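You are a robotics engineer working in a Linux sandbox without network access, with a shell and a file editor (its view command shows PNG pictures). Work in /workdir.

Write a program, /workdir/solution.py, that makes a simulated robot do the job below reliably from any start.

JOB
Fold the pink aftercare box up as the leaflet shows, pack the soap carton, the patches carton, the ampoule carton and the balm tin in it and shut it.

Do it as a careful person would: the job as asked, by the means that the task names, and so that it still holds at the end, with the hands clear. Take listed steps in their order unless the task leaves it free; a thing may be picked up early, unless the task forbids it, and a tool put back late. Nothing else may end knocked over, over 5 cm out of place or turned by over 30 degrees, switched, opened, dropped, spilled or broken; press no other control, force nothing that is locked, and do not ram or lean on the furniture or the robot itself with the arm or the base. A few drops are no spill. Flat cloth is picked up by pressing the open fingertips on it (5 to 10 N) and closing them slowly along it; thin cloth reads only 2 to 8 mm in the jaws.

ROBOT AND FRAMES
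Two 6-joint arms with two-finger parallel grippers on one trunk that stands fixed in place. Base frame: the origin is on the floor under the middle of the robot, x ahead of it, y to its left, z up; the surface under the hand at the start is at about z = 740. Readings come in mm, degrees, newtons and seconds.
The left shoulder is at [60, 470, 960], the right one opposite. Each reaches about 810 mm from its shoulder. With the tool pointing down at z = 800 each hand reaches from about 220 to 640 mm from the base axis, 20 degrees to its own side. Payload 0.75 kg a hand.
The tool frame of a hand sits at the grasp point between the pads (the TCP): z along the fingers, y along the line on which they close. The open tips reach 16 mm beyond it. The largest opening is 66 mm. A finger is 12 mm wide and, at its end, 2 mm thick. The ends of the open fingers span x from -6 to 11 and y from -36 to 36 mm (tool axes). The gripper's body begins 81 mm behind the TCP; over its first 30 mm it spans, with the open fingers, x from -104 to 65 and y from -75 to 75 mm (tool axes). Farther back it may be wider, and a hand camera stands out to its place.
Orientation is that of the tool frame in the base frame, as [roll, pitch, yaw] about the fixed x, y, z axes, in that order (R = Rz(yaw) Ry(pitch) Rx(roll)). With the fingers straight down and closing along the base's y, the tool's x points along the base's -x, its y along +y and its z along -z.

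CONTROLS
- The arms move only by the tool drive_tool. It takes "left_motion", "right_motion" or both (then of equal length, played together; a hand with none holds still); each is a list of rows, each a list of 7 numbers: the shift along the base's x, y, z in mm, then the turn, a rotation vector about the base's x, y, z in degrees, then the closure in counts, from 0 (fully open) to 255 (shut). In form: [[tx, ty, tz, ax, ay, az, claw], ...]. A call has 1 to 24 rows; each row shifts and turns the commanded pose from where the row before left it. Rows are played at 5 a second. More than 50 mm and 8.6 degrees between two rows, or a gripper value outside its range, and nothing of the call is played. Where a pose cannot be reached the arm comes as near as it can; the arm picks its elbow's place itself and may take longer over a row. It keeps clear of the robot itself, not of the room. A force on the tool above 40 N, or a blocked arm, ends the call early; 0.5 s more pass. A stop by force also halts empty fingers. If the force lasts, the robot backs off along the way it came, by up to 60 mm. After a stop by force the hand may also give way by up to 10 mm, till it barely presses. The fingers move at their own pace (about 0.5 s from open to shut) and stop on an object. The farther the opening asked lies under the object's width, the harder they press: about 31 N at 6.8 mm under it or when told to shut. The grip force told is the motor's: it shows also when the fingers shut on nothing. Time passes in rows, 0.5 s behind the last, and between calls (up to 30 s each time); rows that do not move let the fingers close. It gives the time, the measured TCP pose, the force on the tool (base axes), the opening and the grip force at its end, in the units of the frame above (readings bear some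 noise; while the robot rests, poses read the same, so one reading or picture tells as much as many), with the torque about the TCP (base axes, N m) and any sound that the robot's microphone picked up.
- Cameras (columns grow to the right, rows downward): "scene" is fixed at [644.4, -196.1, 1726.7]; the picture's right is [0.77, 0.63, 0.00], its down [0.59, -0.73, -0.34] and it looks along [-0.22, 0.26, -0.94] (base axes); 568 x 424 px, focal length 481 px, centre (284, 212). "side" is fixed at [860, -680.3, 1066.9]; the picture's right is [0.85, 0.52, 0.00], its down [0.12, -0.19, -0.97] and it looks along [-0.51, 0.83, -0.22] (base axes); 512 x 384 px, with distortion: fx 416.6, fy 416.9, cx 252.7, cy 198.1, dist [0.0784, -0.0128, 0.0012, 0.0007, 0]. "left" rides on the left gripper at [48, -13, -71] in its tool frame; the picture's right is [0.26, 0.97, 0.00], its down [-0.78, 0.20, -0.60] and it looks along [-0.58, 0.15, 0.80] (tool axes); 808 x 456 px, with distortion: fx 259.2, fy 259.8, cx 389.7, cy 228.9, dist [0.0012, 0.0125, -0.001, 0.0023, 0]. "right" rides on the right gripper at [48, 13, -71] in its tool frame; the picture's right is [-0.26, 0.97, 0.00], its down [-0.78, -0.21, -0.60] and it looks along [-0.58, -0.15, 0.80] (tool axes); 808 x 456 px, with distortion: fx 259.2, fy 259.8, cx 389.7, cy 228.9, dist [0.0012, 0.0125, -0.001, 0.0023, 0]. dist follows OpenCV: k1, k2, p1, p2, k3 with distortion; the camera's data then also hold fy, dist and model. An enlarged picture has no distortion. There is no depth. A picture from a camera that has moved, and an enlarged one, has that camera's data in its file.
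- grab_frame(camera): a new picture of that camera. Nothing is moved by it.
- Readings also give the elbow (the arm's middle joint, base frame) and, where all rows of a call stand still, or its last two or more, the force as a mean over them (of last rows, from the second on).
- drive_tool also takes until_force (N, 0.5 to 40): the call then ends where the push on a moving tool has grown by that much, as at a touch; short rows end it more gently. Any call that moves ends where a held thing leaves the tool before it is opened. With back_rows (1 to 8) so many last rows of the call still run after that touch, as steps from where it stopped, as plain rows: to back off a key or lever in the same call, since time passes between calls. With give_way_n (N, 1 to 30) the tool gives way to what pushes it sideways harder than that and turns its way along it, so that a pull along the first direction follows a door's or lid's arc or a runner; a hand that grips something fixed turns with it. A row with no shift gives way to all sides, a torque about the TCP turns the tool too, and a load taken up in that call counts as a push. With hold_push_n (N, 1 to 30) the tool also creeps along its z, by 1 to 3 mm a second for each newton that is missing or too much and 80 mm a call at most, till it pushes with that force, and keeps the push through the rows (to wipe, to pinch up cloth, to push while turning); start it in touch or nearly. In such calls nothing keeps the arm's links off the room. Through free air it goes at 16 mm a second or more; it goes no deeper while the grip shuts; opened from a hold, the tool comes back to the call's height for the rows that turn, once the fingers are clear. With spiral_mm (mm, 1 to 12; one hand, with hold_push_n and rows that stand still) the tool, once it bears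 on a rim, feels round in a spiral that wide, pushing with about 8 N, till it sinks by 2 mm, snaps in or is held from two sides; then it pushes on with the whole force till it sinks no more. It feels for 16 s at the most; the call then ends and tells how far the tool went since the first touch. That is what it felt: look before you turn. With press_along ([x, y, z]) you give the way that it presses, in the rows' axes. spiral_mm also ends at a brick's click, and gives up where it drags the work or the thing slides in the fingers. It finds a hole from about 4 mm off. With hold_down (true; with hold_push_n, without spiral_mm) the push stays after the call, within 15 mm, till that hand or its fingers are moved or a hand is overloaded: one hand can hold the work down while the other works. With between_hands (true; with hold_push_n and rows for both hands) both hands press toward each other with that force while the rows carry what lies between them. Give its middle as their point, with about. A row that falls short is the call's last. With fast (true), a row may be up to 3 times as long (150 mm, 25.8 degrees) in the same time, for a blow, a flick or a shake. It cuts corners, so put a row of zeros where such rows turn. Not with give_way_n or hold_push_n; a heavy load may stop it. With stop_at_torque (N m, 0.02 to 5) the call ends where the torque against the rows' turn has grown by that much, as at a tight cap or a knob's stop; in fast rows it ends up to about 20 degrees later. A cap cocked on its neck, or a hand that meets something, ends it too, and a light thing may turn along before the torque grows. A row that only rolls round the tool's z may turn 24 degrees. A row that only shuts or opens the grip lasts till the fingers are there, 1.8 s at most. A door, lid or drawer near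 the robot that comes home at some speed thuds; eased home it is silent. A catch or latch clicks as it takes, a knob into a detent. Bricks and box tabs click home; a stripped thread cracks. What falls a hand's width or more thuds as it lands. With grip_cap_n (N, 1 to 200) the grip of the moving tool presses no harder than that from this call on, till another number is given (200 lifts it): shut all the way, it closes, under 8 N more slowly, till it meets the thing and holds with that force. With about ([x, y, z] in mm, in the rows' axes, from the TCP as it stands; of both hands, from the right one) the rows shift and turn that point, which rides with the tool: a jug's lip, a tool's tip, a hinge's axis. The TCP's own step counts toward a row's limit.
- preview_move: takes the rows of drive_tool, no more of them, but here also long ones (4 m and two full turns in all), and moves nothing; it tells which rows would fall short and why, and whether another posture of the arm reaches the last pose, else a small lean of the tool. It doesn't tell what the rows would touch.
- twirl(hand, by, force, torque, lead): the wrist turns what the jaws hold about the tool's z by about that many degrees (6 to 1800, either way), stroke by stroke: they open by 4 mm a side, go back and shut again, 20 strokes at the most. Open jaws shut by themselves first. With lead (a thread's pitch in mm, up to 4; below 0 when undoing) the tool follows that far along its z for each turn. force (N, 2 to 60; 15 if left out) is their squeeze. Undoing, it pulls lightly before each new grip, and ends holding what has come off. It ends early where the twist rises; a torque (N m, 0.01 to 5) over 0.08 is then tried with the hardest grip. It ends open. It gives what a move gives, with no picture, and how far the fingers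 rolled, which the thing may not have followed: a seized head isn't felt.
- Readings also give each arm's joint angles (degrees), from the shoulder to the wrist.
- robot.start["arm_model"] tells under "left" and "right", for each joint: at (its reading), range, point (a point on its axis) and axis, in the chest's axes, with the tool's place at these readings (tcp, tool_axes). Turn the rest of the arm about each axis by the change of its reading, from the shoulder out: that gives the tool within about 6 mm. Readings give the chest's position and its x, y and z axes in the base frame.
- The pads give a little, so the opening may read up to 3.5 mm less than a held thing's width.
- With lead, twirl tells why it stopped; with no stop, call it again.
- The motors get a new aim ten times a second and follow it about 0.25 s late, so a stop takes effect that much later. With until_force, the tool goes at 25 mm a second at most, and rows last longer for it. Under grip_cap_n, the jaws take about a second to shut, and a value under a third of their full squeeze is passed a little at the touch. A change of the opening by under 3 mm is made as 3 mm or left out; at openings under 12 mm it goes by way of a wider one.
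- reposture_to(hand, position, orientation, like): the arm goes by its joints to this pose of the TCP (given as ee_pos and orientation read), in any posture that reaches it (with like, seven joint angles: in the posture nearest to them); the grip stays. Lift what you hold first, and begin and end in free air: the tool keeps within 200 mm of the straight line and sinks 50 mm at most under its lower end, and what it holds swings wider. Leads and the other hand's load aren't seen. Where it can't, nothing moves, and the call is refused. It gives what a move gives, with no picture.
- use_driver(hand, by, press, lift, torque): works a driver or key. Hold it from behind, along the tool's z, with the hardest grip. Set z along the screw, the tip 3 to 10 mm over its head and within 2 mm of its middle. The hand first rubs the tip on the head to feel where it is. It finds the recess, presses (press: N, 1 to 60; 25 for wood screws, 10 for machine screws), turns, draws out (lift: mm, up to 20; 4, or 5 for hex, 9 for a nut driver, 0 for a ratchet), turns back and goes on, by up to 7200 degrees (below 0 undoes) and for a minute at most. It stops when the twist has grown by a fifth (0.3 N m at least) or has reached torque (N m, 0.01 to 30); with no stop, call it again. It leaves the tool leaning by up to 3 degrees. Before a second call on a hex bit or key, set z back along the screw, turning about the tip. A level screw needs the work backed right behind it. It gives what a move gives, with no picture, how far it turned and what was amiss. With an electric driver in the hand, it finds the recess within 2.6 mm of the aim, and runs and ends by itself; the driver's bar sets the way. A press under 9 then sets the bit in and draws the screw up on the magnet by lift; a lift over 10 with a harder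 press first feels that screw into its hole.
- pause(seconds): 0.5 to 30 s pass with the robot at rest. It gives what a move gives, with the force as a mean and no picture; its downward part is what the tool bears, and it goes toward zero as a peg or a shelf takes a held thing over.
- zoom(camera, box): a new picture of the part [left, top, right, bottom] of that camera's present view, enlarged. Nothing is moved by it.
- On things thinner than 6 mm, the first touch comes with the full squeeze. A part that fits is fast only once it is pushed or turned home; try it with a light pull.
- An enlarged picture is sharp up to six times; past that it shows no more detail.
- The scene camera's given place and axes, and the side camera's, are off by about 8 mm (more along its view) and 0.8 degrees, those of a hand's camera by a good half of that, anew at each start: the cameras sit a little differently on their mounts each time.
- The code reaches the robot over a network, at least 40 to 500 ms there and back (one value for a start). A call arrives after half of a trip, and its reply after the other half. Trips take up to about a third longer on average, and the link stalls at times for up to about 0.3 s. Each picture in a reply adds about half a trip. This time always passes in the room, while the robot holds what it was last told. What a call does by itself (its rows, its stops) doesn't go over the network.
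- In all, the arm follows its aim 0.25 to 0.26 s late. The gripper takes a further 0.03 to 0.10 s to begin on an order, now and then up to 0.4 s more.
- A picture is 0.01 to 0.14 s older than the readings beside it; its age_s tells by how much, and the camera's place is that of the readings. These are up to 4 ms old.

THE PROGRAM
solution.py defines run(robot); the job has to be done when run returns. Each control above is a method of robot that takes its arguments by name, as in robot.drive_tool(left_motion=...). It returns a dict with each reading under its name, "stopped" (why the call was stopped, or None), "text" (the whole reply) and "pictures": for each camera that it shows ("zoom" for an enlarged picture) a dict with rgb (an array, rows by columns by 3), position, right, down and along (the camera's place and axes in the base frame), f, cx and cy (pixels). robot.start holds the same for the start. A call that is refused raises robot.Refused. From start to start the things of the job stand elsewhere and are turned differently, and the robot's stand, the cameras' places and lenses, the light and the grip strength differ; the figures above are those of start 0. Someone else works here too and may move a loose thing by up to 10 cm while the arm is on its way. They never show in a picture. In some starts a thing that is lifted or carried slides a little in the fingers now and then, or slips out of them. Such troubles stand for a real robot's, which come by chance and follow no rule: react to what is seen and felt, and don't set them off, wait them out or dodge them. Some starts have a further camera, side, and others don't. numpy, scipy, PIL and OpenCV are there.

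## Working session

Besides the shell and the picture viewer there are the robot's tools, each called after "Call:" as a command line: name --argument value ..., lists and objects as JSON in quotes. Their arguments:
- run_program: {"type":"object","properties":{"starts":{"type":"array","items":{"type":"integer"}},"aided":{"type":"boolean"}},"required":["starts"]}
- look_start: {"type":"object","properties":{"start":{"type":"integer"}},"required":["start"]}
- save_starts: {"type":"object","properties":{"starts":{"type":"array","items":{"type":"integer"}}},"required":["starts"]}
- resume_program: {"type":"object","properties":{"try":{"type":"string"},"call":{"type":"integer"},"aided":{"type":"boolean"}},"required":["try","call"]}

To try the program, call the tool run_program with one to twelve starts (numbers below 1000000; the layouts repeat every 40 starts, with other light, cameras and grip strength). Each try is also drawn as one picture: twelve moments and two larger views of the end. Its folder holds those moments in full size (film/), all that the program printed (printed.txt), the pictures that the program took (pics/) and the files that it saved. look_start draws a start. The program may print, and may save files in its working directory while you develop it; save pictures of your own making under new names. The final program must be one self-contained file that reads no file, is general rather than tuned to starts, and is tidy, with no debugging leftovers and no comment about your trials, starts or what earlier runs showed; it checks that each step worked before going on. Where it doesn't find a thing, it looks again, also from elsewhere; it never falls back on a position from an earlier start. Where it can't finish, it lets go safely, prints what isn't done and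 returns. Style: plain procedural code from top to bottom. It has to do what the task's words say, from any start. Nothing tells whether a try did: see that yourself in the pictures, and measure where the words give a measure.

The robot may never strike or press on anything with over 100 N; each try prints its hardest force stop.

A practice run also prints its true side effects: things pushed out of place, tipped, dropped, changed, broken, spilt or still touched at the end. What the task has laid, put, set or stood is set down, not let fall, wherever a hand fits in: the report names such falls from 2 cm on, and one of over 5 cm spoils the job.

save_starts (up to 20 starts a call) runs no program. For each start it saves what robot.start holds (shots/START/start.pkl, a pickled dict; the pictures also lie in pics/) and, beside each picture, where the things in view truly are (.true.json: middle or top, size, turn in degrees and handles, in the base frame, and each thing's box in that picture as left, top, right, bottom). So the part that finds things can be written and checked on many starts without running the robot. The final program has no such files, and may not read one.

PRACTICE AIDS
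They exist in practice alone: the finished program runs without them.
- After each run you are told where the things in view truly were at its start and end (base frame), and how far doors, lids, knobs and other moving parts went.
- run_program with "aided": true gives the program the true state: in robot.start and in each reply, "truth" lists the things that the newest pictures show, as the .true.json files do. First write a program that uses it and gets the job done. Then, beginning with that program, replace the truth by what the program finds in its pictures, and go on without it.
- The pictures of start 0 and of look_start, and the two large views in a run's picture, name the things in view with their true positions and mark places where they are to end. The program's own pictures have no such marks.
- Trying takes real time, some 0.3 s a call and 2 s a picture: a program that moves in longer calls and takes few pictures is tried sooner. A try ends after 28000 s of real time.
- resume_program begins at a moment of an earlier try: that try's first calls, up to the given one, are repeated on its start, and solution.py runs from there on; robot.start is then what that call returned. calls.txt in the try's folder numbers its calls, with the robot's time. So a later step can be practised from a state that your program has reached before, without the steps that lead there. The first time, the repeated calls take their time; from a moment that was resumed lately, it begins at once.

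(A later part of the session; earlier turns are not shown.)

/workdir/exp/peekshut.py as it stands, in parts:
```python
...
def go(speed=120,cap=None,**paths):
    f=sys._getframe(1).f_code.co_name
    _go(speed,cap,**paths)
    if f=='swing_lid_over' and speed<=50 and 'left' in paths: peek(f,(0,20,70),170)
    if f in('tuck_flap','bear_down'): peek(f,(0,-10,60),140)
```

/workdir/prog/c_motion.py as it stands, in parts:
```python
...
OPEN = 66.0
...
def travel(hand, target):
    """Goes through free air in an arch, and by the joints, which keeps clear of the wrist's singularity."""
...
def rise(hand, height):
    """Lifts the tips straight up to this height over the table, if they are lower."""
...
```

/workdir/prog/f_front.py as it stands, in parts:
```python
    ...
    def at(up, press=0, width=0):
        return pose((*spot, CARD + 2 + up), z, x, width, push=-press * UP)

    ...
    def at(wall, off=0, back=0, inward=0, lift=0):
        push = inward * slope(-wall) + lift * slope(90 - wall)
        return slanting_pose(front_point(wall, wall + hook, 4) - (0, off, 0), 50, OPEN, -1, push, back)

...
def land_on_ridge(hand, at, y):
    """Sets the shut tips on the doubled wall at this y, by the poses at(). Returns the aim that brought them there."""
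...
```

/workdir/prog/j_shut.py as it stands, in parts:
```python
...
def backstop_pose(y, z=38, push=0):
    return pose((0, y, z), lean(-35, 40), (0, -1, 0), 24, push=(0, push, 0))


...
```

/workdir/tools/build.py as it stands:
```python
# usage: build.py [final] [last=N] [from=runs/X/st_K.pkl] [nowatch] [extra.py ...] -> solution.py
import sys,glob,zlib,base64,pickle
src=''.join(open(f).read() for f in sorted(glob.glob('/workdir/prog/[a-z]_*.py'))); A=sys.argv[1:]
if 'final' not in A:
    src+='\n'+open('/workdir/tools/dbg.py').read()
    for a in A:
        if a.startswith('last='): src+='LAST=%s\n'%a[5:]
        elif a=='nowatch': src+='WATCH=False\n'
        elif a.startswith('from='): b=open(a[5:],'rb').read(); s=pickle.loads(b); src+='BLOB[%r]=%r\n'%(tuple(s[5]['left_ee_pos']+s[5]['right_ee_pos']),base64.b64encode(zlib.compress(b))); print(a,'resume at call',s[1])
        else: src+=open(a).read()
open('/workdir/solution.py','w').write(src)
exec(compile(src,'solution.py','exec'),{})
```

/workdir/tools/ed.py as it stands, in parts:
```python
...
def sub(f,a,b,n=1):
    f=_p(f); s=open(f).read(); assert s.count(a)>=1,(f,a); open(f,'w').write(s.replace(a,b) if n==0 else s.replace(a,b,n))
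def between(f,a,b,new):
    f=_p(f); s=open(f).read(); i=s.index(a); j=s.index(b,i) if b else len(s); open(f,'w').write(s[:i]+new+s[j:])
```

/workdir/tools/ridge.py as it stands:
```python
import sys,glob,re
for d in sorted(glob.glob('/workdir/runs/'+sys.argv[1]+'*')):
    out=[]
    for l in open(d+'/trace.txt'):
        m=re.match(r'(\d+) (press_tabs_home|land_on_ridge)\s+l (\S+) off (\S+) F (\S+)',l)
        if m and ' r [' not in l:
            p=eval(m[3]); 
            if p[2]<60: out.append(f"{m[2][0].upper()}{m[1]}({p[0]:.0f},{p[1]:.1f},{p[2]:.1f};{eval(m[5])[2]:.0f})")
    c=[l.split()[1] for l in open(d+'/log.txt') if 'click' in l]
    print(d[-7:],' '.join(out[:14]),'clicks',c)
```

```bash
cd /workdir && grep -E "settle|land_on" runs/090_start19/trace.txt | cut -c1-200; for s in 089_start49 089_start50 089_start52 089_start53 081_start33 081_start34 081_start35 081_start36; do grep -E "settle_front  r" runs/$s/trace.txt | head -1| cut -c1-120; grep -E "~ (settle_front|end)" runs/$s/log.txt | grep -o "wt[0-9]*" | tr '\n' ' '; echo; done; python tools/ridge.py 089 | cut -c1-190; for s in 44 45 46 47 48 49 50 51 52 53 54 55; do grep -E "~ press_tabs" runs/089_start$s/log.txt | grep -o "wt[0-9]*" | tr '\n' ' '; done
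```

```text
929 land_on_ridge  r [-0.8,-62,66.1] off [-0.8,-1,-1.9] F [-1,2,3] w 0.0/0 g 21.2
930 land_on_ridge  r [-0.7,-62.5,54.6] off [-0.7,-1.5,0.5] F [1,-7,9] w 0.0/0 g 21.2
931 settle_front  r [-0.6,-61.9,54.3] off [-0.6,-0.8,0.3] F [-0,-5,20] w 0.0/0 g 20.8
932 settle_front  l [-168.8,159.1,242.6] off [-1.9,-1.2,-1.4] F [2,-0,1] w 66.0/66 g 0.0 r [-0.7,-62,54.4] off [-0.7,-0.9,0.3] F [-0,-4,20] w 0.0/0 g 20.5
934 settle_front  r [-0.9,-61.1,112.1] off [-0.9,-0.1,2.1] F [0,-0,-4] w 0.0/0 g 21.4
820 settle_front  r [0.2,-62.3,53.7] off [0.2,-1.3,-0.3] F [0,-5,21] w 0.0/0 g 24.3
wt83 wt81 
803 settle_front  r [-2.3,-62.3,54.7] off [-2.2,-1.4,0.7] F [-2,6,22] w 0.0/0 g 24.2
wt84 wt84 
830 settle_front  r [2.2,-60.1,53.7] off [2.1,0.8,-0.3] F [-2,6,20] w 0.0/0 g 16.6
wt80 wt80 
802 settle_front  r [-0.2,-61.7,54.9] off [-0.2,1.2,0.9] F [1,-3,20] w 0.0/0 g 23.6
wt83 wt83 
915 settle_front  r [0.2,-60.2,52.9] off [0.2,0.6,-1] F [-3,7,25] w 0.0/0 g 24.1
wt94 wt94 
777 settle_front  r [-0.3,-62.3,52.7] off [-0.3,-1.4,-1.3] F [-3,4,22] w 0.0/0 g 25.3
wt87 wt86 
986 settle_front  r [-0.3,-60.8,53.3] off [-0.3,0.2,-0.7] F [-0,-6,23] w 0.0/0 g 20.4
wt91 wt92 
1076 settle_front  r [-0.7,-63.1,54] off [-0.7,-2.1,0.1] F [-1,-1,22] w 0.0/0 g 22.7
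wt85 wt85 
start44 L336(-74,-62.0,56.9;16) P338(-74,-62.8,56.3;31) P341(-74,-61.5,55.5;36) P344(-74,-61.5,55.5;36) clicks ['345']
start45 L345(-75,-59.8,55.9;9) P347(-75,-59.3,55.5;25) P350(-75,-59.0,54.2;25) clicks ['351']
start46 L329(-72,-61.4,56.6;15) P331(-72,-61.1,56.1;29) P334(-72,-59.7,55.0;28) clicks ['335']
start47 L332(-72,-61.6,56.6;13) P334(-72,-62.5,56.3;28) P337(-73,-60.5,55.5;27) clicks ['338']
start48 L344(-72,-61.2,56.1;13) P346(-72,-64.1,55.7;27) P349(-72,-59.6,54.7;34) P352(-72,-59.6,54.7;34) L355(-72,-62.3,55.8;10) P357(-73,-65.3,55.1;26) clicks ['358']
start49 L343(-72,-60.5,57.0;13) P345(-72,-59.5,56.3;31) P348(-72,-59.4,55.2;28) clicks ['349']
start50 L358(-72,-61.3,57.0;11) P360(-72,-61.2,56.7;30) P363(-72,-60.0,55.7;28) clicks ['364']
start51 L348(-72,-60.8,56.4;15) P350(-72,-61.2,56.0;30) P353(-72,-59.1,54.9;34) P356(-72,-59.1,54.9;35) L359(-71,-61.6,55.5;14) P361(-78,-54.4,44.5;21) L364(-72,-57.8,53.9;11) P366(-79,-52.1
start52 L366(-73,-63.8,56.7;14) L368(-72,-59.5,56.9;13) P370(-71,-59.0,56.9;31) P373(-71,-57.3,56.1;29) P376(-72,-57.7,56.2;35) L379(-71,-63.5,56.4;8) P381(-71,-62.7,56.1;27) P384(-71,-61.6,
start53 L355(-72,-60.8,57.3;11) P357(-72,-60.1,57.3;30) P360(-72,-59.4,55.9;25) clicks ['361']
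start54 L370(-73,-61.6,56.6;14) P372(-74,-61.7,56.1;28) P375(-74,-59.8,55.0;25) clicks ['376']
start55 L384(-71,-61.5,56.6;9) P386(-72,-62.0,56.1;28) P389(-72,-60.6,55.3;31) P392(-72,-60.4,55.3;31) L395(-71,-62.1,55.8;10) P397(-72,-62.8,55.1;24) P400(-72,-62.0,54.9;24) clicks ['401']
wt84 wt83 wt88 wt84 wt84 wt84 wt84 wt86 wt83 wt84 wt85 wt83 
```

```bash
cd /workdir && wc prog/*.py && cat prog/j_shut.py
```

```text
  271  1378 10028 prog/a_geometry.py
  209  1570 11291 prog/b_vision.py
  291  1701 13523 prog/c_motion.py
  211  1401 10115 prog/d_looking.py
  239  1572 11540 prog/e_flat.py
  262  1549 11221 prog/f_front.py
  132   681  5076 prog/g_back.py
  154  1306  8953 prog/h_items.py
  194  1154  8634 prog/i_pack.py
  120   750  5581 prog/j_shut.py
   71   256  2429 prog/z_run.py
 2154 13318 98391 total


# ---------------------------------------------------------------- shutting the lid

SHUTTING_PLACE = (350, 55, -42)
AJAR = 148.0   # the sum of the back wall's and the lid's angles at which the right hand takes over


def corner_pose(wall, total, r, width, push=0, off=(0, 0, 0)):
    """The left hand's front finger lies on the lid, r from its crease, and its rear one behind the back wall."""
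    tilt = np.interp(total, (50, 100, AJAR), (40, 46, 48))
    out = 2.5 + max(0, (123 - r) * np.tan(np.radians(115 - tilt - total))) * (total < 100)
    return pose(lid_point(wall, total, r, out) + off, lean(0, -tilt), (-1, 0, 0), width, -1, push * slope(total + 90))


def backing_pose(r, push=0, off=(0, 0, 0)):
    """The left hand's front finger keeps the lid ajar, and its rear one pushes on the back wall with this force."""
    tip = lid_point(90, AJAR, r, 2.5)
    return pose(tip + off, lean(0, -48), (-1, 0, 0), (68.5 - tip[1]) / cosd(48), -1, (0, -push, -100 / r))


def backstop_pose(y, z=38, push=0):
    return pose((0, y, z), lean(-35, 40), (0, -1, 0), 24, push=(0, push, 0))


def front_view():
    return pose((0, -120, 130), lean(0, 30), (0, -1, 0), OPEN)


def tuck_pose(total, flap, push=0, off=(0, 0, 0)):
    """The right hand's near fingertip lies on the flap, and its far one on the lid or just over it."""
    inward = slope(total + flap + 90)
    tip = lid_point(90, total, 123.2) + 22 * slope(total + flap) - 1.2 * inward
    return pose(tip + off, lean(0, max(3, total - 149)), (-1, 0, 0), 44, -1, push * inward)


def press_pose(total, push=0, up=0):
    """The right hand's far fingertip lies on the lid, and its near one is in front of the box."""
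    return pose(lid_point(90, total, 82, 1.2) + up * UP, lean(0, 3), (-1, 0, 0), OPEN, 1, -push * UP)


def swing_lid_over():
    """The right hand keeps the box from sliding while the left stands the back wall up and bends the lid over."""
    wall, start = lid_angles()
    lid = start - wall
    # once the lid's crease is soft, the push has to come close to it, or the wings land on the back ears
    soft = lid > 20
    rising = [(now, now + lid, np.interp(now + lid, (85, 100), (85, 10)) if soft else 85,
               12 if soft else np.interp(now + lid, (60, 90), (46, OPEN))) for now in np.linspace(wall, 90, 7)]
    bending = [] if soft else [(90, total, r, OPEN, push) for total, r, push in (
        (110, 70, 5), (122, 56, 6), (135, 46, 6), (AJAR, 44, 5))]
    rise('left', 220)
    travel('left', corner_pose(*rising[0], off=(0, 32, 150)))
    travel('right', backstop_pose(-90, 110))
    go(right=backstop_pose(-88))
    go(30, right=backstop_pose(-73))
    go(left=[corner_pose(*rising[0], off=off) for off in ((0, 32, 5), 8 * slope(start - 90))])
    go(50, cap=30, left=[corner_pose(*stage, np.interp(stage[0], (wall, 90), (1, 2.5 + soft))) for stage in rising])
    go(40, left=[corner_pose(*stage) for stage in bending] + [backing_pose(44, 4)] * 2, right=backstop_pose(-73, push=4))
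    if off_aim('left')[2] > 9:
        raise Trouble('the lid meets resistance')
    wait(3)
    go(30, left=[backing_pose(44, 0.5)] * 3, right=backstop_pose(-73, push=1))
    go(right=[backstop_pose(-100, 45), backstop_pose(-125, 80), front_view()])
    state['angles'].update({'back wall': 90, 'lid': AJAR - 90})
    if not look('right', around('lid', 20) + LID_STAGES) or lid_angles()[1] < 134:
        raise Trouble('the lid has slipped from under the left hand')


def tuck_flap():
    """The right hand bends the flap, guides it in behind the front wall and presses the lid home."""
    start, flap = lid_angles()[1], state['angles']['flap']
    go(right=[tuck_pose(start, flap, off=(0, -20, 45)), tuck_pose(start, flap, off=(0, 2, 25)), tuck_pose(start, flap, off=(0, 0, 5))])
    for share in (0.33, 0.67, 1):
        go(40, cap=30, right=tuck_pose(start, flap + share * (104 - flap), 6.5 * share),
           left=backing_pose(44 - 24 * share, 5.5 * share))
    bear_down('right', [tuck_pose(total, now, 7) for total, now in ((150, 110), (155, 113), (159, 113), (163, 109), (167, 105))
                        if total > start], 40, 5)
    go(40, right=[press_pose(167, 2)] + [press_pose(total, 3) for total in (172, 177)] + [press_pose(182, 7)],
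       left=backing_pose(20, 2, (0, 0, 3)))
    wait(4)
    go(30, right=[press_pose(180), press_pose(180, up=20)], left=backing_pose(44, off=(0, 25, 20)))
    go(right=press_pose(180, up=90), left=backing_pose(44, off=(0, 60, 130)))
    state['angles'].update(SHUT_LID)


def settle_front():
    """The right hand presses the doubled front wall down once more, now that the flap leans on it."""
    def at(y, height, press=0):
        return pose((0, y, height), lean(0, -8), (0, -1, 0), push=-press * UP)

    state['angles'].update(SHUT_LID)
    approach('right', front_view)
    travel('right', at(-62, 100))
    aim = land_on_ridge('right', at, -62)
    go(25, right=at(aim, 54, 20))
    wait(4)
    go(60, right=[at(aim, 56), at(aim, 110)])
    park('right')


def shut_lid():
    for _ in range(3):
        park('left')
        shift_box(*SHUTTING_PLACE, 15)
        approach('right', front_view, around('flap', 20))
        park('right')
        look_at_lid(still=True)
        if lid_angles()[1] < 130:
            swing_lid_over()
            tuck_flap()
            park('right')
            look_at_lid()
        if lid_angles()[1] > 172:
            park('left')
            settle_front()
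            look_at_lid()
        if lid_angles()[1] > 172:
            return park('left')
    raise Trouble('the lid does not stay shut')
```

```bash
cd /workdir && cat prog/c_motion.py && cat tools/ed.py && cat exp/peekshut.py
```

```text
# ---------------------------------------------------------------- moving

# p and R: the tool in the base frame; width: the gap between the tips; load: the force and torque
# that it is to exert; squeeze: how far under that width the jaws are told to shut
Pose = namedtuple('Pose', 'p R width load squeeze')

BASE = (np.eye(3), np.zeros(3))
OPEN = 66.0
SHUT = 66.0   # as a squeeze: all the way
TIP = np.array([4.0, 0.0, 16.0])   # the middle of the shut tips, in the tool's axes
SHOULDER = {'left': np.array([60, 470, 960.0]), 'right': np.array([60, -470, 960.0])}

# The joints are soft, so each command leads its aim by what the joint will fall short.
SAG = np.radians([0, 0.15, 0.1, 0.6, 0.55, 0])              # per N m of the arm's own weight
YIELD = np.radians([0.72, 0.22, 0.27, 1.5, 0.62, 5])        # per N m of load
FRICTION = np.radians([0.24, 0.24, 0.24, 0.2, 0.2, 0.42])   # against the way it moves
GEAR_FRICTION = np.radians([0, 0.072, 0.09, 0, 0, 0])       # likewise, per N m that the motor gives

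# The looks refine one estimate: each joint's lasting offset from its reading (degrees), a nudge
# on top of it that holds only near the present posture, and the box's x, y and yaw.
OFFSETS = {'left': slice(0, 6), 'right': slice(6, 12)}
NUDGES = {'left': slice(12, 18), 'right': slice(18, 24)}
PLACE = slice(24, 27)
OFFSET_SPREAD = (1, 0.5, 0.5, 2, 1.5, 2)
NUDGE_SPREAD = (0.15, 0.2, 0.3, 0.25, 0.3, 0.3)


def note_halt(hand):
    """After a halt the hand is held about where it is, and later rows count from there."""
    arm, q = arms[hand], read_joints(hand)
    arm.update(sent=chain(arm['model'], q - SAG * gravity_torque(arm['model'], q))[:2], adrift=True)


def note(reply):
    """Keeps the newest readings, counts the clicks that were heard, and notices when a held item is gone."""
    state['readings'] = reply
    state['clicks'] += sum(line.count('click') for line in reply['text'].splitlines() if line.startswith('heard'))
    if reply['stopped']:
        for hand in HANDS:
            note_halt(hand)
    name = arms['right']['holds']
    if name and reading('right', 'gripper_width') < 8:
        arms['right']['holds'] = None
        for hand in HANDS:
            take_stock(hand)
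        state['items'][name] = state['items'][name][0], np.array([*read_pose('right')[0][:2], TABLE])
        raise Slip(f'the {name} has slipped out of the fingers')


def reading(hand, name):
    return state['readings'][f'{hand}_{name}']


def read_pose(hand):
    R = Rotation.from_euler('xyz', reading(hand, 'orientation'), degrees=True).as_matrix()
    return np.array(reading(hand, 'ee_pos')), R


def read_joints(hand):
    q = np.radians(reading(hand, 'joint angles'))[JOINTS]
    return solve_joints(arms[hand]['model'], *read_pose(hand), q)[0]


def joint_error(hand):
    """By how much the joints truly stand off their readings."""
    return np.radians(state['estimate'][OFFSETS[hand]] + state['estimate'][NUDGES[hand]])


def true_joints(hand):
    return read_joints(hand) + joint_error(hand)


def forget(part, spread):
    """Makes this part of the estimate as uncertain as the spread says."""
    covariance = state['covariance']
    covariance[part], covariance[:, part] = 0, 0
    covariance[part, part] = np.diag(np.square(spread))


def tip_offset(width, finger):
    """A fingertip in the tool's axes: finger is 1 or -1, along the tool's y, or 0 for the middle."""
    return TIP + (0, finger * width / 2, 0)


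def pose(tip, z, x, width=0.0, finger=0, push=(0, 0, 0), squeeze=0.0, frame=None):
    """The pose that puts a fingertip at this place, fingers along z, and pushes there with that force.

    Places and directions are in the box frame, unless another is given.
    """
    R_frame, t_frame = frame or state['box']
    R, force = R_frame @ tool_axes(z, x), R_frame @ push
    offset = R @ tip_offset(width, finger)
    return Pose(t_frame + R_frame @ tip - offset, R, width, np.r_[force, np.cross(offset, force)] / 1000, squeeze)


def reaching_pose(hand, tip, width=0.0, push=(0, 0, 0), least=0):
    """The pose that puts the tips at this point of the base frame, leaning as far as the reach demands."""
    outward = (tip - SHOULDER[hand]) * (1, 1, 0)
    tilt = max(least, np.degrees(np.arcsin(np.clip((np.linalg.norm(outward) - 560) / 221, 0, 0.7))))
    z = sind(tilt) * unit(outward) - cosd(tilt) * UP
    return pose(tip + UP * 5 * sind(tilt), z, -outward, width, push=push, frame=BASE)


def tip_now(hand, finger=0):
    """Where a fingertip is, in the box frame."""
    p, R = chain(arms[hand]['model'], true_joints(hand))[:2]
    tip = p + R @ tip_offset(reading(hand, 'gripper_width'), finger)
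    return (tip - state['box'][1]) @ state['box'][0]


def commands_for(hand, path, speed, rows=None):
    """The poses and claw counts to command, five a second, so that the hand follows this path."""
    arm, commands = arms[hand], []
    for end in path:
        start = arm['aim']
        turn = rotation_vector(end.R @ start.R.T)
        # the joints do not all lag alike, so a hand that presses hard has to turn slowly
        spin = 35 if np.linalg.norm(end.load[:3]) < 0.0075 else 15
        seconds = max(np.linalg.norm(end.p - start.p) / speed, np.degrees(np.linalg.norm(turn)) / spin,
                      abs(end.width - start.width) / min(120, 0.7 * speed),
                      100 * np.linalg.norm(end.load[:3] - start.load[:3]))
        count = rows or max(1, int(np.ceil(5 * seconds - 0.001)))
        for share in np.arange(1, count + 1) / count:
            q, miss = solve_joints(arm['model'], start.p + share * (end.p - start.p),
                                   rotation(share * turn) @ start.R, arm['q'])
            if miss > 1:
                raise Trouble(f'the {hand} hand cannot reach a pose')
            torque = chain(arm['model'], q)[2].T @ (start.load + share * (end.load - start.load))
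            loaded, weight = q - joint_error(hand) + YIELD * torque, gravity_torque(arm['model'], q)
            arm['way'] = np.clip(arm['way'] + np.degrees(loaded - arm['loaded']) / 0.15, -1, 1)
            arm['q'], arm['loaded'] = q, loaded
            arm['command'] = loaded - SAG * weight + (FRICTION + GEAR_FRICTION * np.abs(torque - weight)) * arm['way']
            asked = 0 if arm['holds'] else start.width + share * (end.width - start.width) - end.squeeze
            commands.append((*chain(arm['model'], arm['command'])[:2], round(255 * np.clip(1 - asked / OPEN, 0, 1))))
        arm['aim'] = end
    return commands


def take_stock(hand):
    """Lets the next move begin where the hand has got to."""
    arm = arms[hand]
    arm['q'] = arm['loaded'] = true_joints(hand)
    arm['aim'] = Pose(*chain(arm['model'], arm['q'])[:2], reading(hand, 'gripper_width'), np.zeros(6), 0)


def rows_for(hand, poses):
    """The rows of steps through these poses, and where each of them ends."""
    p, R = arms[hand]['sent']
    rows, ends = [], []
    for p_next, R_next, claw in poses:
        step = np.r_[p_next - p, np.degrees(rotation_vector(R_next @ R.T))]
        step /= max(1, np.linalg.norm(step[:3]) / 49, np.linalg.norm(step[3:]) / 8.5)
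        p, R = p + step[:3], rotation(np.radians(step[3:])) @ R
        rows.append([*step.tolist(), int(claw)])
        ends.append((p, R))
    return rows, ends


def play(commands, **options):
    """Sends the commanded poses to the robot. A row that falls short ends a call; after a near miss the rest follow."""
    first, count, missed = 0, max(len(poses) for poses in commands.values()), 0
    while first < count:
        motions, ends, played = {}, {}, min(24, count - first)
        for hand, poses in commands.items():
            part = [poses[min(i, len(poses) - 1)] for i in range(first, first + played)]
            motions[f'{hand}_motion'], ends[hand] = rows_for(hand, part)
            arms[hand]['last'] = part[-1]
        reply = state['robot'].drive_tool(**motions, **options)
        for hand, row, miss in re.findall(r'(left|right) hand out of reach.*?row (\d+).*?short by (\d+)', reply['text']):
            arms[hand]['adrift'] = True
            played, missed = min(played, int(row)), missed + max(2, int(miss))
        for hand in commands:
            arms[hand]['sent'] = ends[hand][played - 1]
        note(reply)
        if missed > 12:
            for hand in commands:
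                note_halt(hand)
            raise Trouble('a hand is hindered by the robot itself')
        if reply['stopped']:
            if 'left the tool' not in reply['stopped']:
                raise Trouble(reply['stopped'])
            played = max(0, int(re.search(r'row (\d+)', reply['stopped']).group(1)) - 1)
            for hand in set(HANDS) - set(commands):
                play({hand: [arms[hand]['last']]})
            if arms['right']['holds']:
                wait(1)
        first += played


def go(speed=120, cap=None, **paths):
    """Moves one hand or both through poses, at that many mm a second, with the grip capped."""
    options = {'grip_cap_n': cap} if cap else {}
    play({hand: commands_for(hand, path if isinstance(path, list) else [path], speed)
          for hand, path in paths.items()}, **options)


def off_aim(hand):
    return chain(arms[hand]['model'], true_joints(hand))[0] - arms[hand]['aim'].p


def bear_down(hand, path, speed, most=14):
    """Follows the path pose by pose, pushes the harder the more the hand has stayed behind, and waits for it."""
    extra = np.zeros(3)
    for target in path:
        for _ in range(12):
            go(speed, **{hand: [target._replace(load=target.load + np.r_[extra / 1000, 0, 0, 0])] * 3})
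            off = off_aim(hand)
            extra = np.clip(extra - off * (0.15, 0.15, 0.4), (-4, -4, -most), (4, 4, 0))
            if off[2] < 3.5:
                break
        else:
            raise Trouble(f'the {hand} hand meets resistance')


def wait(seconds):
    note(state['robot'].pause(seconds=seconds))


def set_command(hand, p, R):
    """Gives the arm an absolute pose, from which later rows count. For free air only."""
    angles = Rotation.from_matrix(R).as_euler('xyz', degrees=True)
    note(state['robot'].reposture_to(hand=hand, position=p.tolist(), orientation=angles.tolist(),
                                     like=reading(hand, 'joint angles')))
    arms[hand].update(sent=(p, R), adrift=False)


def resync(hand):
    """After a stop the robot counts its rows from a pose that is known only roughly."""
    if arms[hand]['adrift']:
        with suppress(state['robot'].Refused):
            set_command(hand, *arms[hand]['sent'])


def posture(hand, target):
    """The joint angles for this pose with the forearm and the wrist rolled least, and their miss."""
    side = 1 if hand == 'left' else -1
    tries = [solve_joints(arms[hand]['model'], target.p, target.R, [0.7 * side, 0.5, 1.6, forearm, 1.0, wrist])
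             for forearm in (0, -1.2, 1.2) for wrist in (-2, 0, 2)]
    return min(tries, key=lambda found: 100 * found[1] + np.abs(found[0]) @ (0, 0, 0, 1, 0, 0.3) + 5 * (found[0][4] < 0))


def within_reach(hand, target):
    """Whether the arm gets there easily, with the hand clear of the robot's stand."""
    q, miss = posture(hand, target)
    return miss < 1 and q[1] < 1.13 and q[2] > 0.45 and 0.25 < q[4] < 2.1 and target.p[0] > 205


def travel(hand, target):
    """Goes through free air in an arch, and by the joints, which keeps clear of the wrist's singularity."""
    resync(hand)
    arm = arms[hand]
    start, (end, miss) = arm['q'], posture(hand, target)
    if miss > 1:
        raise Trouble(f'the {hand} hand cannot reach a pose')
    shares = np.linspace(0, 1, int(np.abs(end - start).max() / 0.1) + 3)[1:]
    arch = np.array([0, -min(0.09, 0.3 * np.abs(end - start)[:3].max()), 0, 0, 0, 0])
    state['estimate'][NUDGES[hand]] = 0
    forget(NUDGES[hand], NUDGE_SPREAD)
    path = [chain(arm['model'], start + share * (end - start) + np.sin(np.pi * share) * arch) for share in shares]
    go(200, **{hand: [Pose(p, R, target.width, np.zeros(6), target.squeeze) for p, R, _, _ in path]})


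def rise(hand, height):
    """Lifts the tips straight up to this height over the table, if they are lower."""
    aim = arms[hand]['aim']
    lowest = min((aim.p + aim.R @ tip_offset(aim.width, finger))[2] for finger in (1, -1))
    if lowest < TABLE + height:
        go(**{hand: aim._replace(p=aim.p + UP * (TABLE + height - lowest), load=np.zeros(6))})
    resync(hand)


def park(hand):
    side = 1 if hand == 'left' else -1
    travel(hand, Pose(np.array([330, 280 * side, 1000.0]), tool_axes(-UP, (-1, 0, 0)), OPEN, np.zeros(6), 0))


def start_up(robot):
    state.update(robot=robot, readings=robot.start, clicks=0, estimate=np.zeros(27), covariance=np.zeros((27, 27)),
                 angles=dict.fromkeys(NAMES[1:], 0.0), guesses=(), items={})
    arms.update({hand: dict(model=arm_model(robot.start, hand), way=np.zeros(6), holds=None) for hand in HANDS})
    for hand, arm in arms.items():
        side = 1 if hand == 'left' else -1
        forget(OFFSETS[hand], OFFSET_SPREAD)
        p, R = np.array([330, 280 * side, 1000.0]), tool_axes(-UP, (-1, 0, 0))
        set_command(hand, p, R)
        arm['q'] = arm['loaded'] = read_joints(hand)
        arm.update(aim=Pose(p, R, OPEN, np.zeros(6), 0), last=(p, R, 0))
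        arm['mount'] = (orthonormal([(0.256 * side, 0.9667, 0), (-0.7757, 0.2053 * side, -0.5968),
                                     (-0.5769, 0.1527 * side, 0.8024)]), np.array([48, -12.4 * side, -71.0]))
import os
def _p(f): return '/workdir/'+f if os.path.exists('/workdir/'+f) else '/workdir/prog/'+f+'.py'*(not f.endswith('.py'))
def sub(f,a,b,n=1):
    f=_p(f); s=open(f).read(); assert s.count(a)>=1,(f,a); open(f,'w').write(s.replace(a,b) if n==0 else s.replace(a,b,n))
def between(f,a,b,new):
    f=_p(f); s=open(f).read(); i=s.index(a); j=s.index(b,i) if b else len(s); open(f,'w').write(s[:i]+new+s[j:])
TRIES=2
_go=go
def go(speed=120,cap=None,**paths):
    f=sys._getframe(1).f_code.co_name
    _go(speed,cap,**paths)
    if f=='swing_lid_over' and speed<=50 and 'left' in paths: peek(f,(0,20,70),170)
    if f in('tuck_flap','bear_down'): peek(f,(0,-10,60),140)
```

```bash
cd /workdir && cat > /tmp/e.py <<'EOF'
exec(open('tools/ed.py').read())
between('j_shut',"    rising = [(now, now + lid","    rise('left', 220)",
'''    rising = [(now, total, np.interp(total, (80, 100), (85, 10 if soft else 44)),
               12 if soft else np.interp(total, (60, 90), (46, OPEN)))
              for now, total in np.linspace((wall, start), (90, 90 + max(lid, 10)), 7)]
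    bending = [] if soft else [(90, total, 44, OPEN, 7) for total in (115, 130)]
''')
sub('j_shut',"right=backstop_pose(-73, push=4))","right=backstop_pose(-73, push=4 if soft else 6))")
sub('j_shut',"flap + share * (104 - flap), 6.5 * share)","flap + share * (98 - flap), 6.5 * share)")
sub('j_shut',"44 - 24 * share, 5.5 * share","44 - 24 * share, 5 * share")
sub('j_shut',"((150, 110), (155, 113), (159, 113), (163, 109), (167, 105))","((150, 104), (155, 107), (159, 107), (163, 105), (167, 102))")
sub('j_shut',"""    travel('right', at(-62, 100))
    aim = land_on_ridge('right', at, -62)
    go(25, right=at(aim, 54, 20))""","""    travel('right', at(-61, 100))
    aim = land_on_ridge('right', at, -61)
    go(25, right=at(aim, 54, 25))""")
EOF
python /tmp/e.py && python tools/build.py from=runs/073_start19/st_15.pkl exp/peekshut.py && cat prog/f_front.py
```

```text
from=runs/073_start19/st_15.pkl resume at call 826


# ---------------------------------------------------------------- the ears

EARS_PLACE = (383, 114, -30)   # where the box lies while its front ears are folded
FRONT_PLACE = (370, 99, -30)   # and while its front wall is

# For each ear: its corner of the box, the hand that folds it, how that hand leans inward along x
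# and along y (at the start and at the end), the height of its tip and how far it bends the ear.
EARS = {'right front ear': ((1, -1), 'right', (4, -14), (8, 20), 13, 132),
        'left front ear': ((-1, -1), 'right', (-9, -14), (3, 20), 15, 132),
        'left back ear': ((-1, 1), 'left', (4, -14), (8, 33), 12, 138),
        'right back ear': ((1, 1), 'left', (4, -14), (8, 33), 12, 138)}


def ear_pose(name, angle, push=0, up=0):
    """The outer finger lies against the ear, low down and near its end. It rises, which keeps the ear off the floor."""
    (sx, sy), _, x_leans, y_leans, height, _ = EARS[name]
    z = lean(-sx * np.interp(angle, (60, 130), x_leans), -sy * np.interp(angle, (0, 70), y_leans))
    along = np.array([-sx * sind(angle), sy * cosd(angle), 0])
    normal = np.array([sx * cosd(angle), sy * sind(angle), 0])
    bulk = np.array([(side * (5 + 0.32 * back), -sx * y, -back) for back in (0, 30) for side in (-1, 1)
                     for y in (0.1 * back, 2 + 0.47 * back)]) @ tool_axes(z, (0, -1, 0)).T
    height += np.interp(angle, (0, 70), (0, 6))
    tip = np.array([sx * 88.5, sy * 63.3, height + up]) + 45 * along + (1.2 - (bulk @ normal).min()) * normal
    return pose(tip, z, (0, -1, 0), 30, -sx, -push * normal)


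def fold_ear(name):
    """Swings an ear in till it stays across the box."""
    (sx, sy), hand, _, _, _, goal = EARS[name]
    for _ in range(4):
        approach(hand, lambda: pose((sx * 55, sy * 65 - 25, 125), lean(0, -sy * 8), (0, -1, 0), OPEN), around(name, 50))
        angle = state['angles'][name]
        if angle > 70:
            return
        start = np.clip(angle - 15, -18, 50)
        go(**{hand: [ear_pose(name, start, up=70), ear_pose(name, start)]})
        go(40, **{hand: [ear_pose(name, now, np.interp(now - angle, (0, 20, 70), (0, 1, 2)))
                         for now in np.linspace(angle, goal, 9)]})
        wait(5)
        go(60, **{hand: [ear_pose(name, now) for now in (110, 90, 70, 55)] + [ear_pose(name, 55, up=70)]})
        resync(hand)
        state['angles'][name] = 70.0
    raise Trouble(f'the {name} does not stay in')


def pin(hand, spot, z, x=(0, -1, 0)):
    """The shut fingers hold the floor down at this spot."""
    def at(up, press=0, width=0):
        return pose((*spot, CARD + 2 + up), z, x, width, push=-press * UP)

    before = state['box']
    approach(hand, lambda: at(110, width=OPEN))
    if box_shift(before) > 20:
        raise Trouble('the box has been moved')
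    go(**{hand: [at(95)] * 5 + [at(12)]})
    go(25, **{hand: [at(0), at(0, 20)]})


def unpin(hand):
    go(**{hand: arms[hand]['aim']._replace(load=np.zeros(6))})
    rise(hand, 95)


def fold_front_ears():
    arrange(*EARS_PLACE, 10)
    pin('left', (-5, 45), lean(10, -22))
    fold_ear('right front ear')
    fold_ear('left front ear')
    park('right')
    unpin('left')


# ---------------------------------------------------------------- the front wall

GRIP_X = np.array([33.0, 0, 0])   # the right hand works on the front wall to the right of its middle
HOLD = 15                         # and holds it at this height, once it stands
FRONT = ('front wall', 'wall top', 'inner wall')


def slope(angle):
    """The direction that rises from the box's y axis by this angle."""
    return np.array([0, cosd(angle), sind(angle)])


def wall_point(wall, r):
    return GRIP_X + (0, -66.5, 1.2) + r * slope(180 - wall)


def front_point(wall, total, r):
    """The point on the inner wall's outer face, r from its crease; total is the sum of the three creases."""
    top = np.interp(total - wall, (60, 120, 170), (8, 22, 55))
    return wall_point(wall, 51.2) + 6.8 * slope(180 - wall - top) + r * slope(180 - total) + 1.2 * slope(270 - total)


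def front_angles():
    return state['angles']['front wall'], sum(state['angles'][name] for name in FRONT)


def front_stage(creases, sides=76, ears=80):
    return dict(zip(FRONT, creases)) | {'left side': sides, 'right side': sides, 'left front ear': ears, 'right front ear': ears}


# how the front may stand before it is rolled in, or after it has sprung back
ROLLED_IN = front_stage((90, 84, 96), 89, 89)
FRONT_STAGES = [front_stage((wall, top, inner)) for wall in (0, 14, 27, 40, 52)
                for top, inner in ((2, 20), (4, 42), (6, 62), (25, 65), (45, 65), (50, 10))] + [
    front_stage((65, 55, 65)), front_stage((78, 75, 90), 85, 85), ROLLED_IN]


def look_at_front():
    approach('right', lambda: pose((15, -115, 135), lean(0, 12), (-1, 0, 0), OPEN), FRONT_STAGES)
    return front_angles()


def wall_pose(height, down=0, width=9, squeeze=0, least=5):
    """The right hand's fingers stand on either side of the doubled front wall, as upright as its reach allows."""
    tip = GRIP_X + (0, -63, height)
    distance = np.linalg.norm((in_base(state['box'], tip) - SHOULDER['right'])[:2])
    tilt = max(least, np.interp(distance, (587, 642), (2, 17)))
    return pose(tip, lean(0, tilt), (-1, 0, 0), width, push=(0, 0.2 * down, -down), squeeze=squeeze)


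def hold_front():
    """The right hand takes the box by its doubled front wall."""
    approach('right', lambda: wall_pose(130, width=OPEN))
    go(right=wall_pose(80, width=30))
    go(60, right=wall_pose(HOLD, width=30))
    go(30, cap=14, right=[wall_pose(HOLD, squeeze=SHUT)] * 5)
    if not 4 < reading('right', 'gripper_width') < 13:
        raise Trouble('the front wall is not in the hand')


def slanting_pose(tip, tilt, width, finger, push=(0, 0, 0), back=0):
    """The right hand's fingers point toward the lid, and a little to the left, which avoids the wrist's singularity."""
    aside = np.interp(tilt, (12, 32), (0, 25))
    z = cosd(aside) * lean(0, tilt) - (sind(aside), 0, 0)
    return pose(tip - back * z, z, (-1, 0, 0), width, finger, push)


def lift_front():
    """The near finger bears on the hook close to its crease, and lifts the front wall off the table by friction."""
    def at(wall, off=0, back=0, inward=0, lift=0):
        push = inward * slope(-wall) + lift * slope(90 - wall)
        return slanting_pose(front_point(wall, wall + hook, 4) - (0, off, 0), 50, OPEN, -1, push, back)

    hook = fold_of('inner wall')
    travel('right', at(0, 8, 130))
    go(right=at(0, 8, 30))
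    go(40, right=[at(0, 8), at(0), at(0, inward=7)])
    go(40, right=[at(wall, inward=inward, lift=2) for wall, inward in ((8, 7), (18, 7), (30, 5), (42, 4), (56, 3))])
    wait(3)
    go(60, right=[at(40), at(28, 4), at(20, 12, 10), at(20, 12, 130)])
    state['angles']['front wall'] = 28.0


def roll_front():
    """The near finger raises the front wall and backs it, while the far one rolls the inner wall in over the ears.

    The wall has to stand before the hook touches the ears, or the hook drags them inward and jams on them.
    """
    def raising(wall, width=OPEN, back=0):
        push = np.interp(wall, (25, 90), (0, 4)) * (back == 0)
        return slanting_pose(wall_point(wall, 45) + 1.2 * slope(270 - wall), 57, width, -1, push * slope(90 - wall), back)

    def rolling(total, wall=85):
        tilt = np.interp(total, (140, 162, 195, 210, 255), (56, 40, 14, 4, 2))
        tip = front_point(wall, total, np.interp(total, (140, 200), (39, 36))) + slope(270 - total)
        width = ((tip - wall_point(wall, 0)) @ slope(90 - wall) + 1.2) / cosd(90 - wall - tilt)
        push = (0, 2, -np.interp(total, (145, 225), (0, 7)))
        return slanting_pose(tip, tilt, width, 1, push)._replace(squeeze=SHUT * (total > 215))

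    start = front_angles()[0] - 10
    travel('right', raising(start, back=130))
    go(right=raising(start, back=22))
    go(50, right=[raising(wall) for wall in np.linspace(start, 84, 8)])
    go(35, cap=12, right=[raising(84, 52)] * 3)
    if reading('right', 'gripper_width') > 57:
        raise Trouble('the far finger has caught on the edge of the inner wall')
    bear_down('right', [rolling(total) for total in (162, 180, 195, 210, 225, 240, 255)], 35)
    go(30, right=[wall_pose(np.clip(tip_now('right')[2], 5, 15), 4, squeeze=SHUT, least=2)] * 8)
    if not 4 < reading('right', 'gripper_width') < 22:
        raise Trouble('the doubled wall is not in the hand')


def ridge_pose(y, height, press=0):
    return pose((-72, y, height), lean(21, -13), (-0.6, -0.8, 0), push=-press * UP)


def land_on_ridge(hand, at, y):
    """Sets the shut tips on the doubled wall at this y, by the poses at(). Returns the aim that brought them there."""
    aim = y + 1
    for _ in range(3):
        go(60, **{hand: at(aim, 68)})
        go(25, **{hand: [at(aim, 56), at(aim, 54, 5)]})
        miss = tip_now(hand)[1] - y
        if abs(miss) < 2:
            break
        aim -= 0.8 * miss
    return aim


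def press_tabs_home():
    """While the right hand pinches the doubled wall, the left presses on its ridge till both tabs have clicked.

    The hard pinch brings the tabs over their slots; they sink in as it eases.
    """
    aside, pinch = pose((-120, 0, 115), lean(21, -10), (0, -1, 0)), arms['right']['aim']
    unpin('left')
    go(left=[aside, aside._replace(width=OPEN)])
    state['angles'].update(front_stage((90, 60, 119), 88, 89))
    look('left')
    state['angles'].update(ROLLED_IN)
    go(left=[aside, ridge_pose(-60, 90)])
    for y in (-61, -61.5, -59.5, -63.5, -58, -65):
        aim = land_on_ridge('left', ridge_pose, y)
        for _ in range(3):
            if state['clicks'] < 2 and tip_now('left')[2] > 48:
                go(30, cap=200, right=[pinch] * 10)
                go(25, left=ridge_pose(aim, 54, 26))
                go(30, right=[pinch._replace(width=reading('right', 'gripper_width') + 5, squeeze=0)] * 15)
        if state['clicks'] >= 2:
            break
    go(30, right=[pinch._replace(width=40, load=np.zeros(6), squeeze=0)] * 2)
    wait(4)
    go(left=[ridge_pose(aim, 56), ridge_pose(aim, 90), aside])
    rise('right', 90)


def crease_front():
    """Bends the inner wall to a hook."""
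    park('right')
    fold_flat('inner wall', 54, lambda: arrange(*EARS_PLACE, 26), 0.5)


def fold_front():
    """Raises the front wall, and rolls the hook in till its tabs hold."""
    for tries in range(5):
        wall, total = front_angles()
        if wall > 80 and total > 240 and (state['clicks'] >= 2 or tries == 4):
            return
        if wall < 12 and total - wall < 42:
            crease_front()
        if wall < 60:
            arrange(*FRONT_PLACE, 12)
        pin('left', (-22, 55), lean(10, -25))
        wall, total = look_at_front()
        if wall < 18 and (wall >= 12 or total - wall >= 42):
            lift_front()
            wall, total = look_at_front()
        if wall < 18:
            unpin('left')
            continue
        if wall > 80 and total > 240:
            hold_front()
        else:
            state['clicks'] = 0
            roll_front()
        press_tabs_home()
        look_at_front()
    raise Trouble('the front wall does not hold')
```

Call:
resume_program --try "073_start19" --call 826 --aided true

```text
start 19: the program ran to its end; ended at 1735 s after 87 calls; force stops 0; side effects: none; picture: runs/091_start19/film.png
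truly, at the start (base frame, mm): pink aftercare box middle [367.0, 133.0, 741.0], turned -46.0 degrees; soap carton middle [457.0, -101.0, 758.0], turned -43.0 degrees; pink aftercare box inside top [368.0, 134.0, 743.0], turned -46.0 degrees; patches carton middle [605.0, -89.0, 757.0], turned -43.0 degrees; ampoule carton middle [533.0, -20.0, 757.0], turned -43.0 degrees; balm tin middle [530.0, -169.0, 757.0], turned -43.0 degrees; pink aftercare box right front ear middle [377.0, -12.0, 741.0], turned to -0.0 degrees (shut 90.0, open 0.0); pink aftercare box left side middle [290.0, 214.0, 741.0], turned to -0.0 degrees (shut 90.0, open 0.0); pink aftercare box front wall middle [300.0, 69.0, 741.0], turned to -0.0 degrees (shut 90.0, open 0.0); pink aftercare box left front ear middle [223.0, 150.0, 741.0], turned to -0.0 degrees (shut 90.0, open 0.0); pink aftercare box wall top middle [279.0, 49.0, 741.0], turned to -0.0 degrees (shut 90.0, open 0.0); pink aftercare box back wall middle [434.0, 196.0, 741.0], turned to -0.0 degrees (shut 90.0, open 0.0); pink aftercare box left back ear middle [357.0, 277.0, 741.0], turned to 0.0 degrees (shut 90.0, open 0.0); pink aftercare box inner wall middle [259.0, 30.0, 741.0], turned to -0.0 degrees (shut 90.0, open 0.0); pink aftercare box right side middle [444.0, 52.0, 741.0], turned to -0.0 degrees (shut 90.0, open 0.0); aftercare board middle [531.0, -95.0, 744.0], turned -43.0 degrees
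truly, at the end (base frame, mm): pink aftercare box middle [341.0, 44.0, 741.0], turned -42.0 degrees; soap carton middle [331.0, 89.0, 753.0], turned -41.0 degrees; pink aftercare box inside top [342.0, 46.0, 743.0], turned -42.0 degrees; patches carton middle [389.0, 41.0, 752.0], turned -41.0 degrees; ampoule carton middle [356.0, 3.0, 752.0], turned -41.0 degrees; balm tin middle [304.0, 52.0, 752.0], turned -32.0 degrees; pink aftercare box left back ear middle [340.0, 131.0, 767.0], turned to 89.4 degrees (shut 90.0, open 0.0); pink aftercare box left lid wing middle [282.0, 103.0, 773.0], turned to 87.9 degrees (shut 90.0, open 0.0); pink aftercare box left side middle [276.0, 102.0, 767.0], turned to 89.6 degrees (shut 90.0, open 0.0); pink aftercare box back wall middle [386.0, 95.0, 767.0], turned to 87.5 degrees (shut 90.0, open 0.0); pink aftercare box lid middle [346.0, 50.0, 792.0], turned to 92.7 degrees (shut 90.0, open 0.0); pink aftercare box right front ear middle [341.0, -41.0, 767.0], turned to 89.6 degrees (shut 90.0, open 0.0); pink aftercare box right back ear middle [427.0, 53.0, 767.0], turned to 89.4 degrees (shut 90.0, open 0.0); pink aftercare box wall top middle [299.0, -3.0, 793.0], turned to 85.0 degrees (shut 90.0, open 0.0); pink aftercare box lid flap middle [304.0, 3.0, 771.0], turned to 87.0 degrees (shut 90.0, open 0.0); pink aftercare box inner wall middle [301.0, 0.0, 768.0], turned to 94.1 degrees (shut 90.0, open 0.0)
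truly, parts that move: pink aftercare box right front ear turns from 90 (shut) to 0 (open) degrees: -0 at the start, -0 to 90 on the way, 89.6 at the end; pink aftercare box left side turns from 90 (shut) to 0 (open) degrees: -0 at the start, -0 to 89.6 on the way, 89.6 at the end; pink aftercare box front wall turns from 90 (shut) to 0 (open) degrees: -0 at the start, -0 to 90.5 on the way, 89.5 at the end; pink aftercare box left front ear turns from 90 (shut) to 0 (open) degrees: -0 at the start, -0 to -0 on the way, -0 at the end; pink aftercare box wall top turns from 90 (shut) to 0 (open) degrees: -0 at the start, -0 to 85 on the way, 85 at the end; pink aftercare box back wall turns from 90 (shut) to 0 (open) degrees: -0 at the start, -0 to 90.5 on the way, 87.5 at the end; pink aftercare box left back ear turns from 90 (shut) to 0 (open) degrees: 0 at the start, 0 to 90.1 on the way, 89.4 at the end; pink aftercare box inner wall turns from 90 (shut) to 0 (open) degrees: -0 at the start, -0 to 101.1 on the way, 94.1 at the end
```

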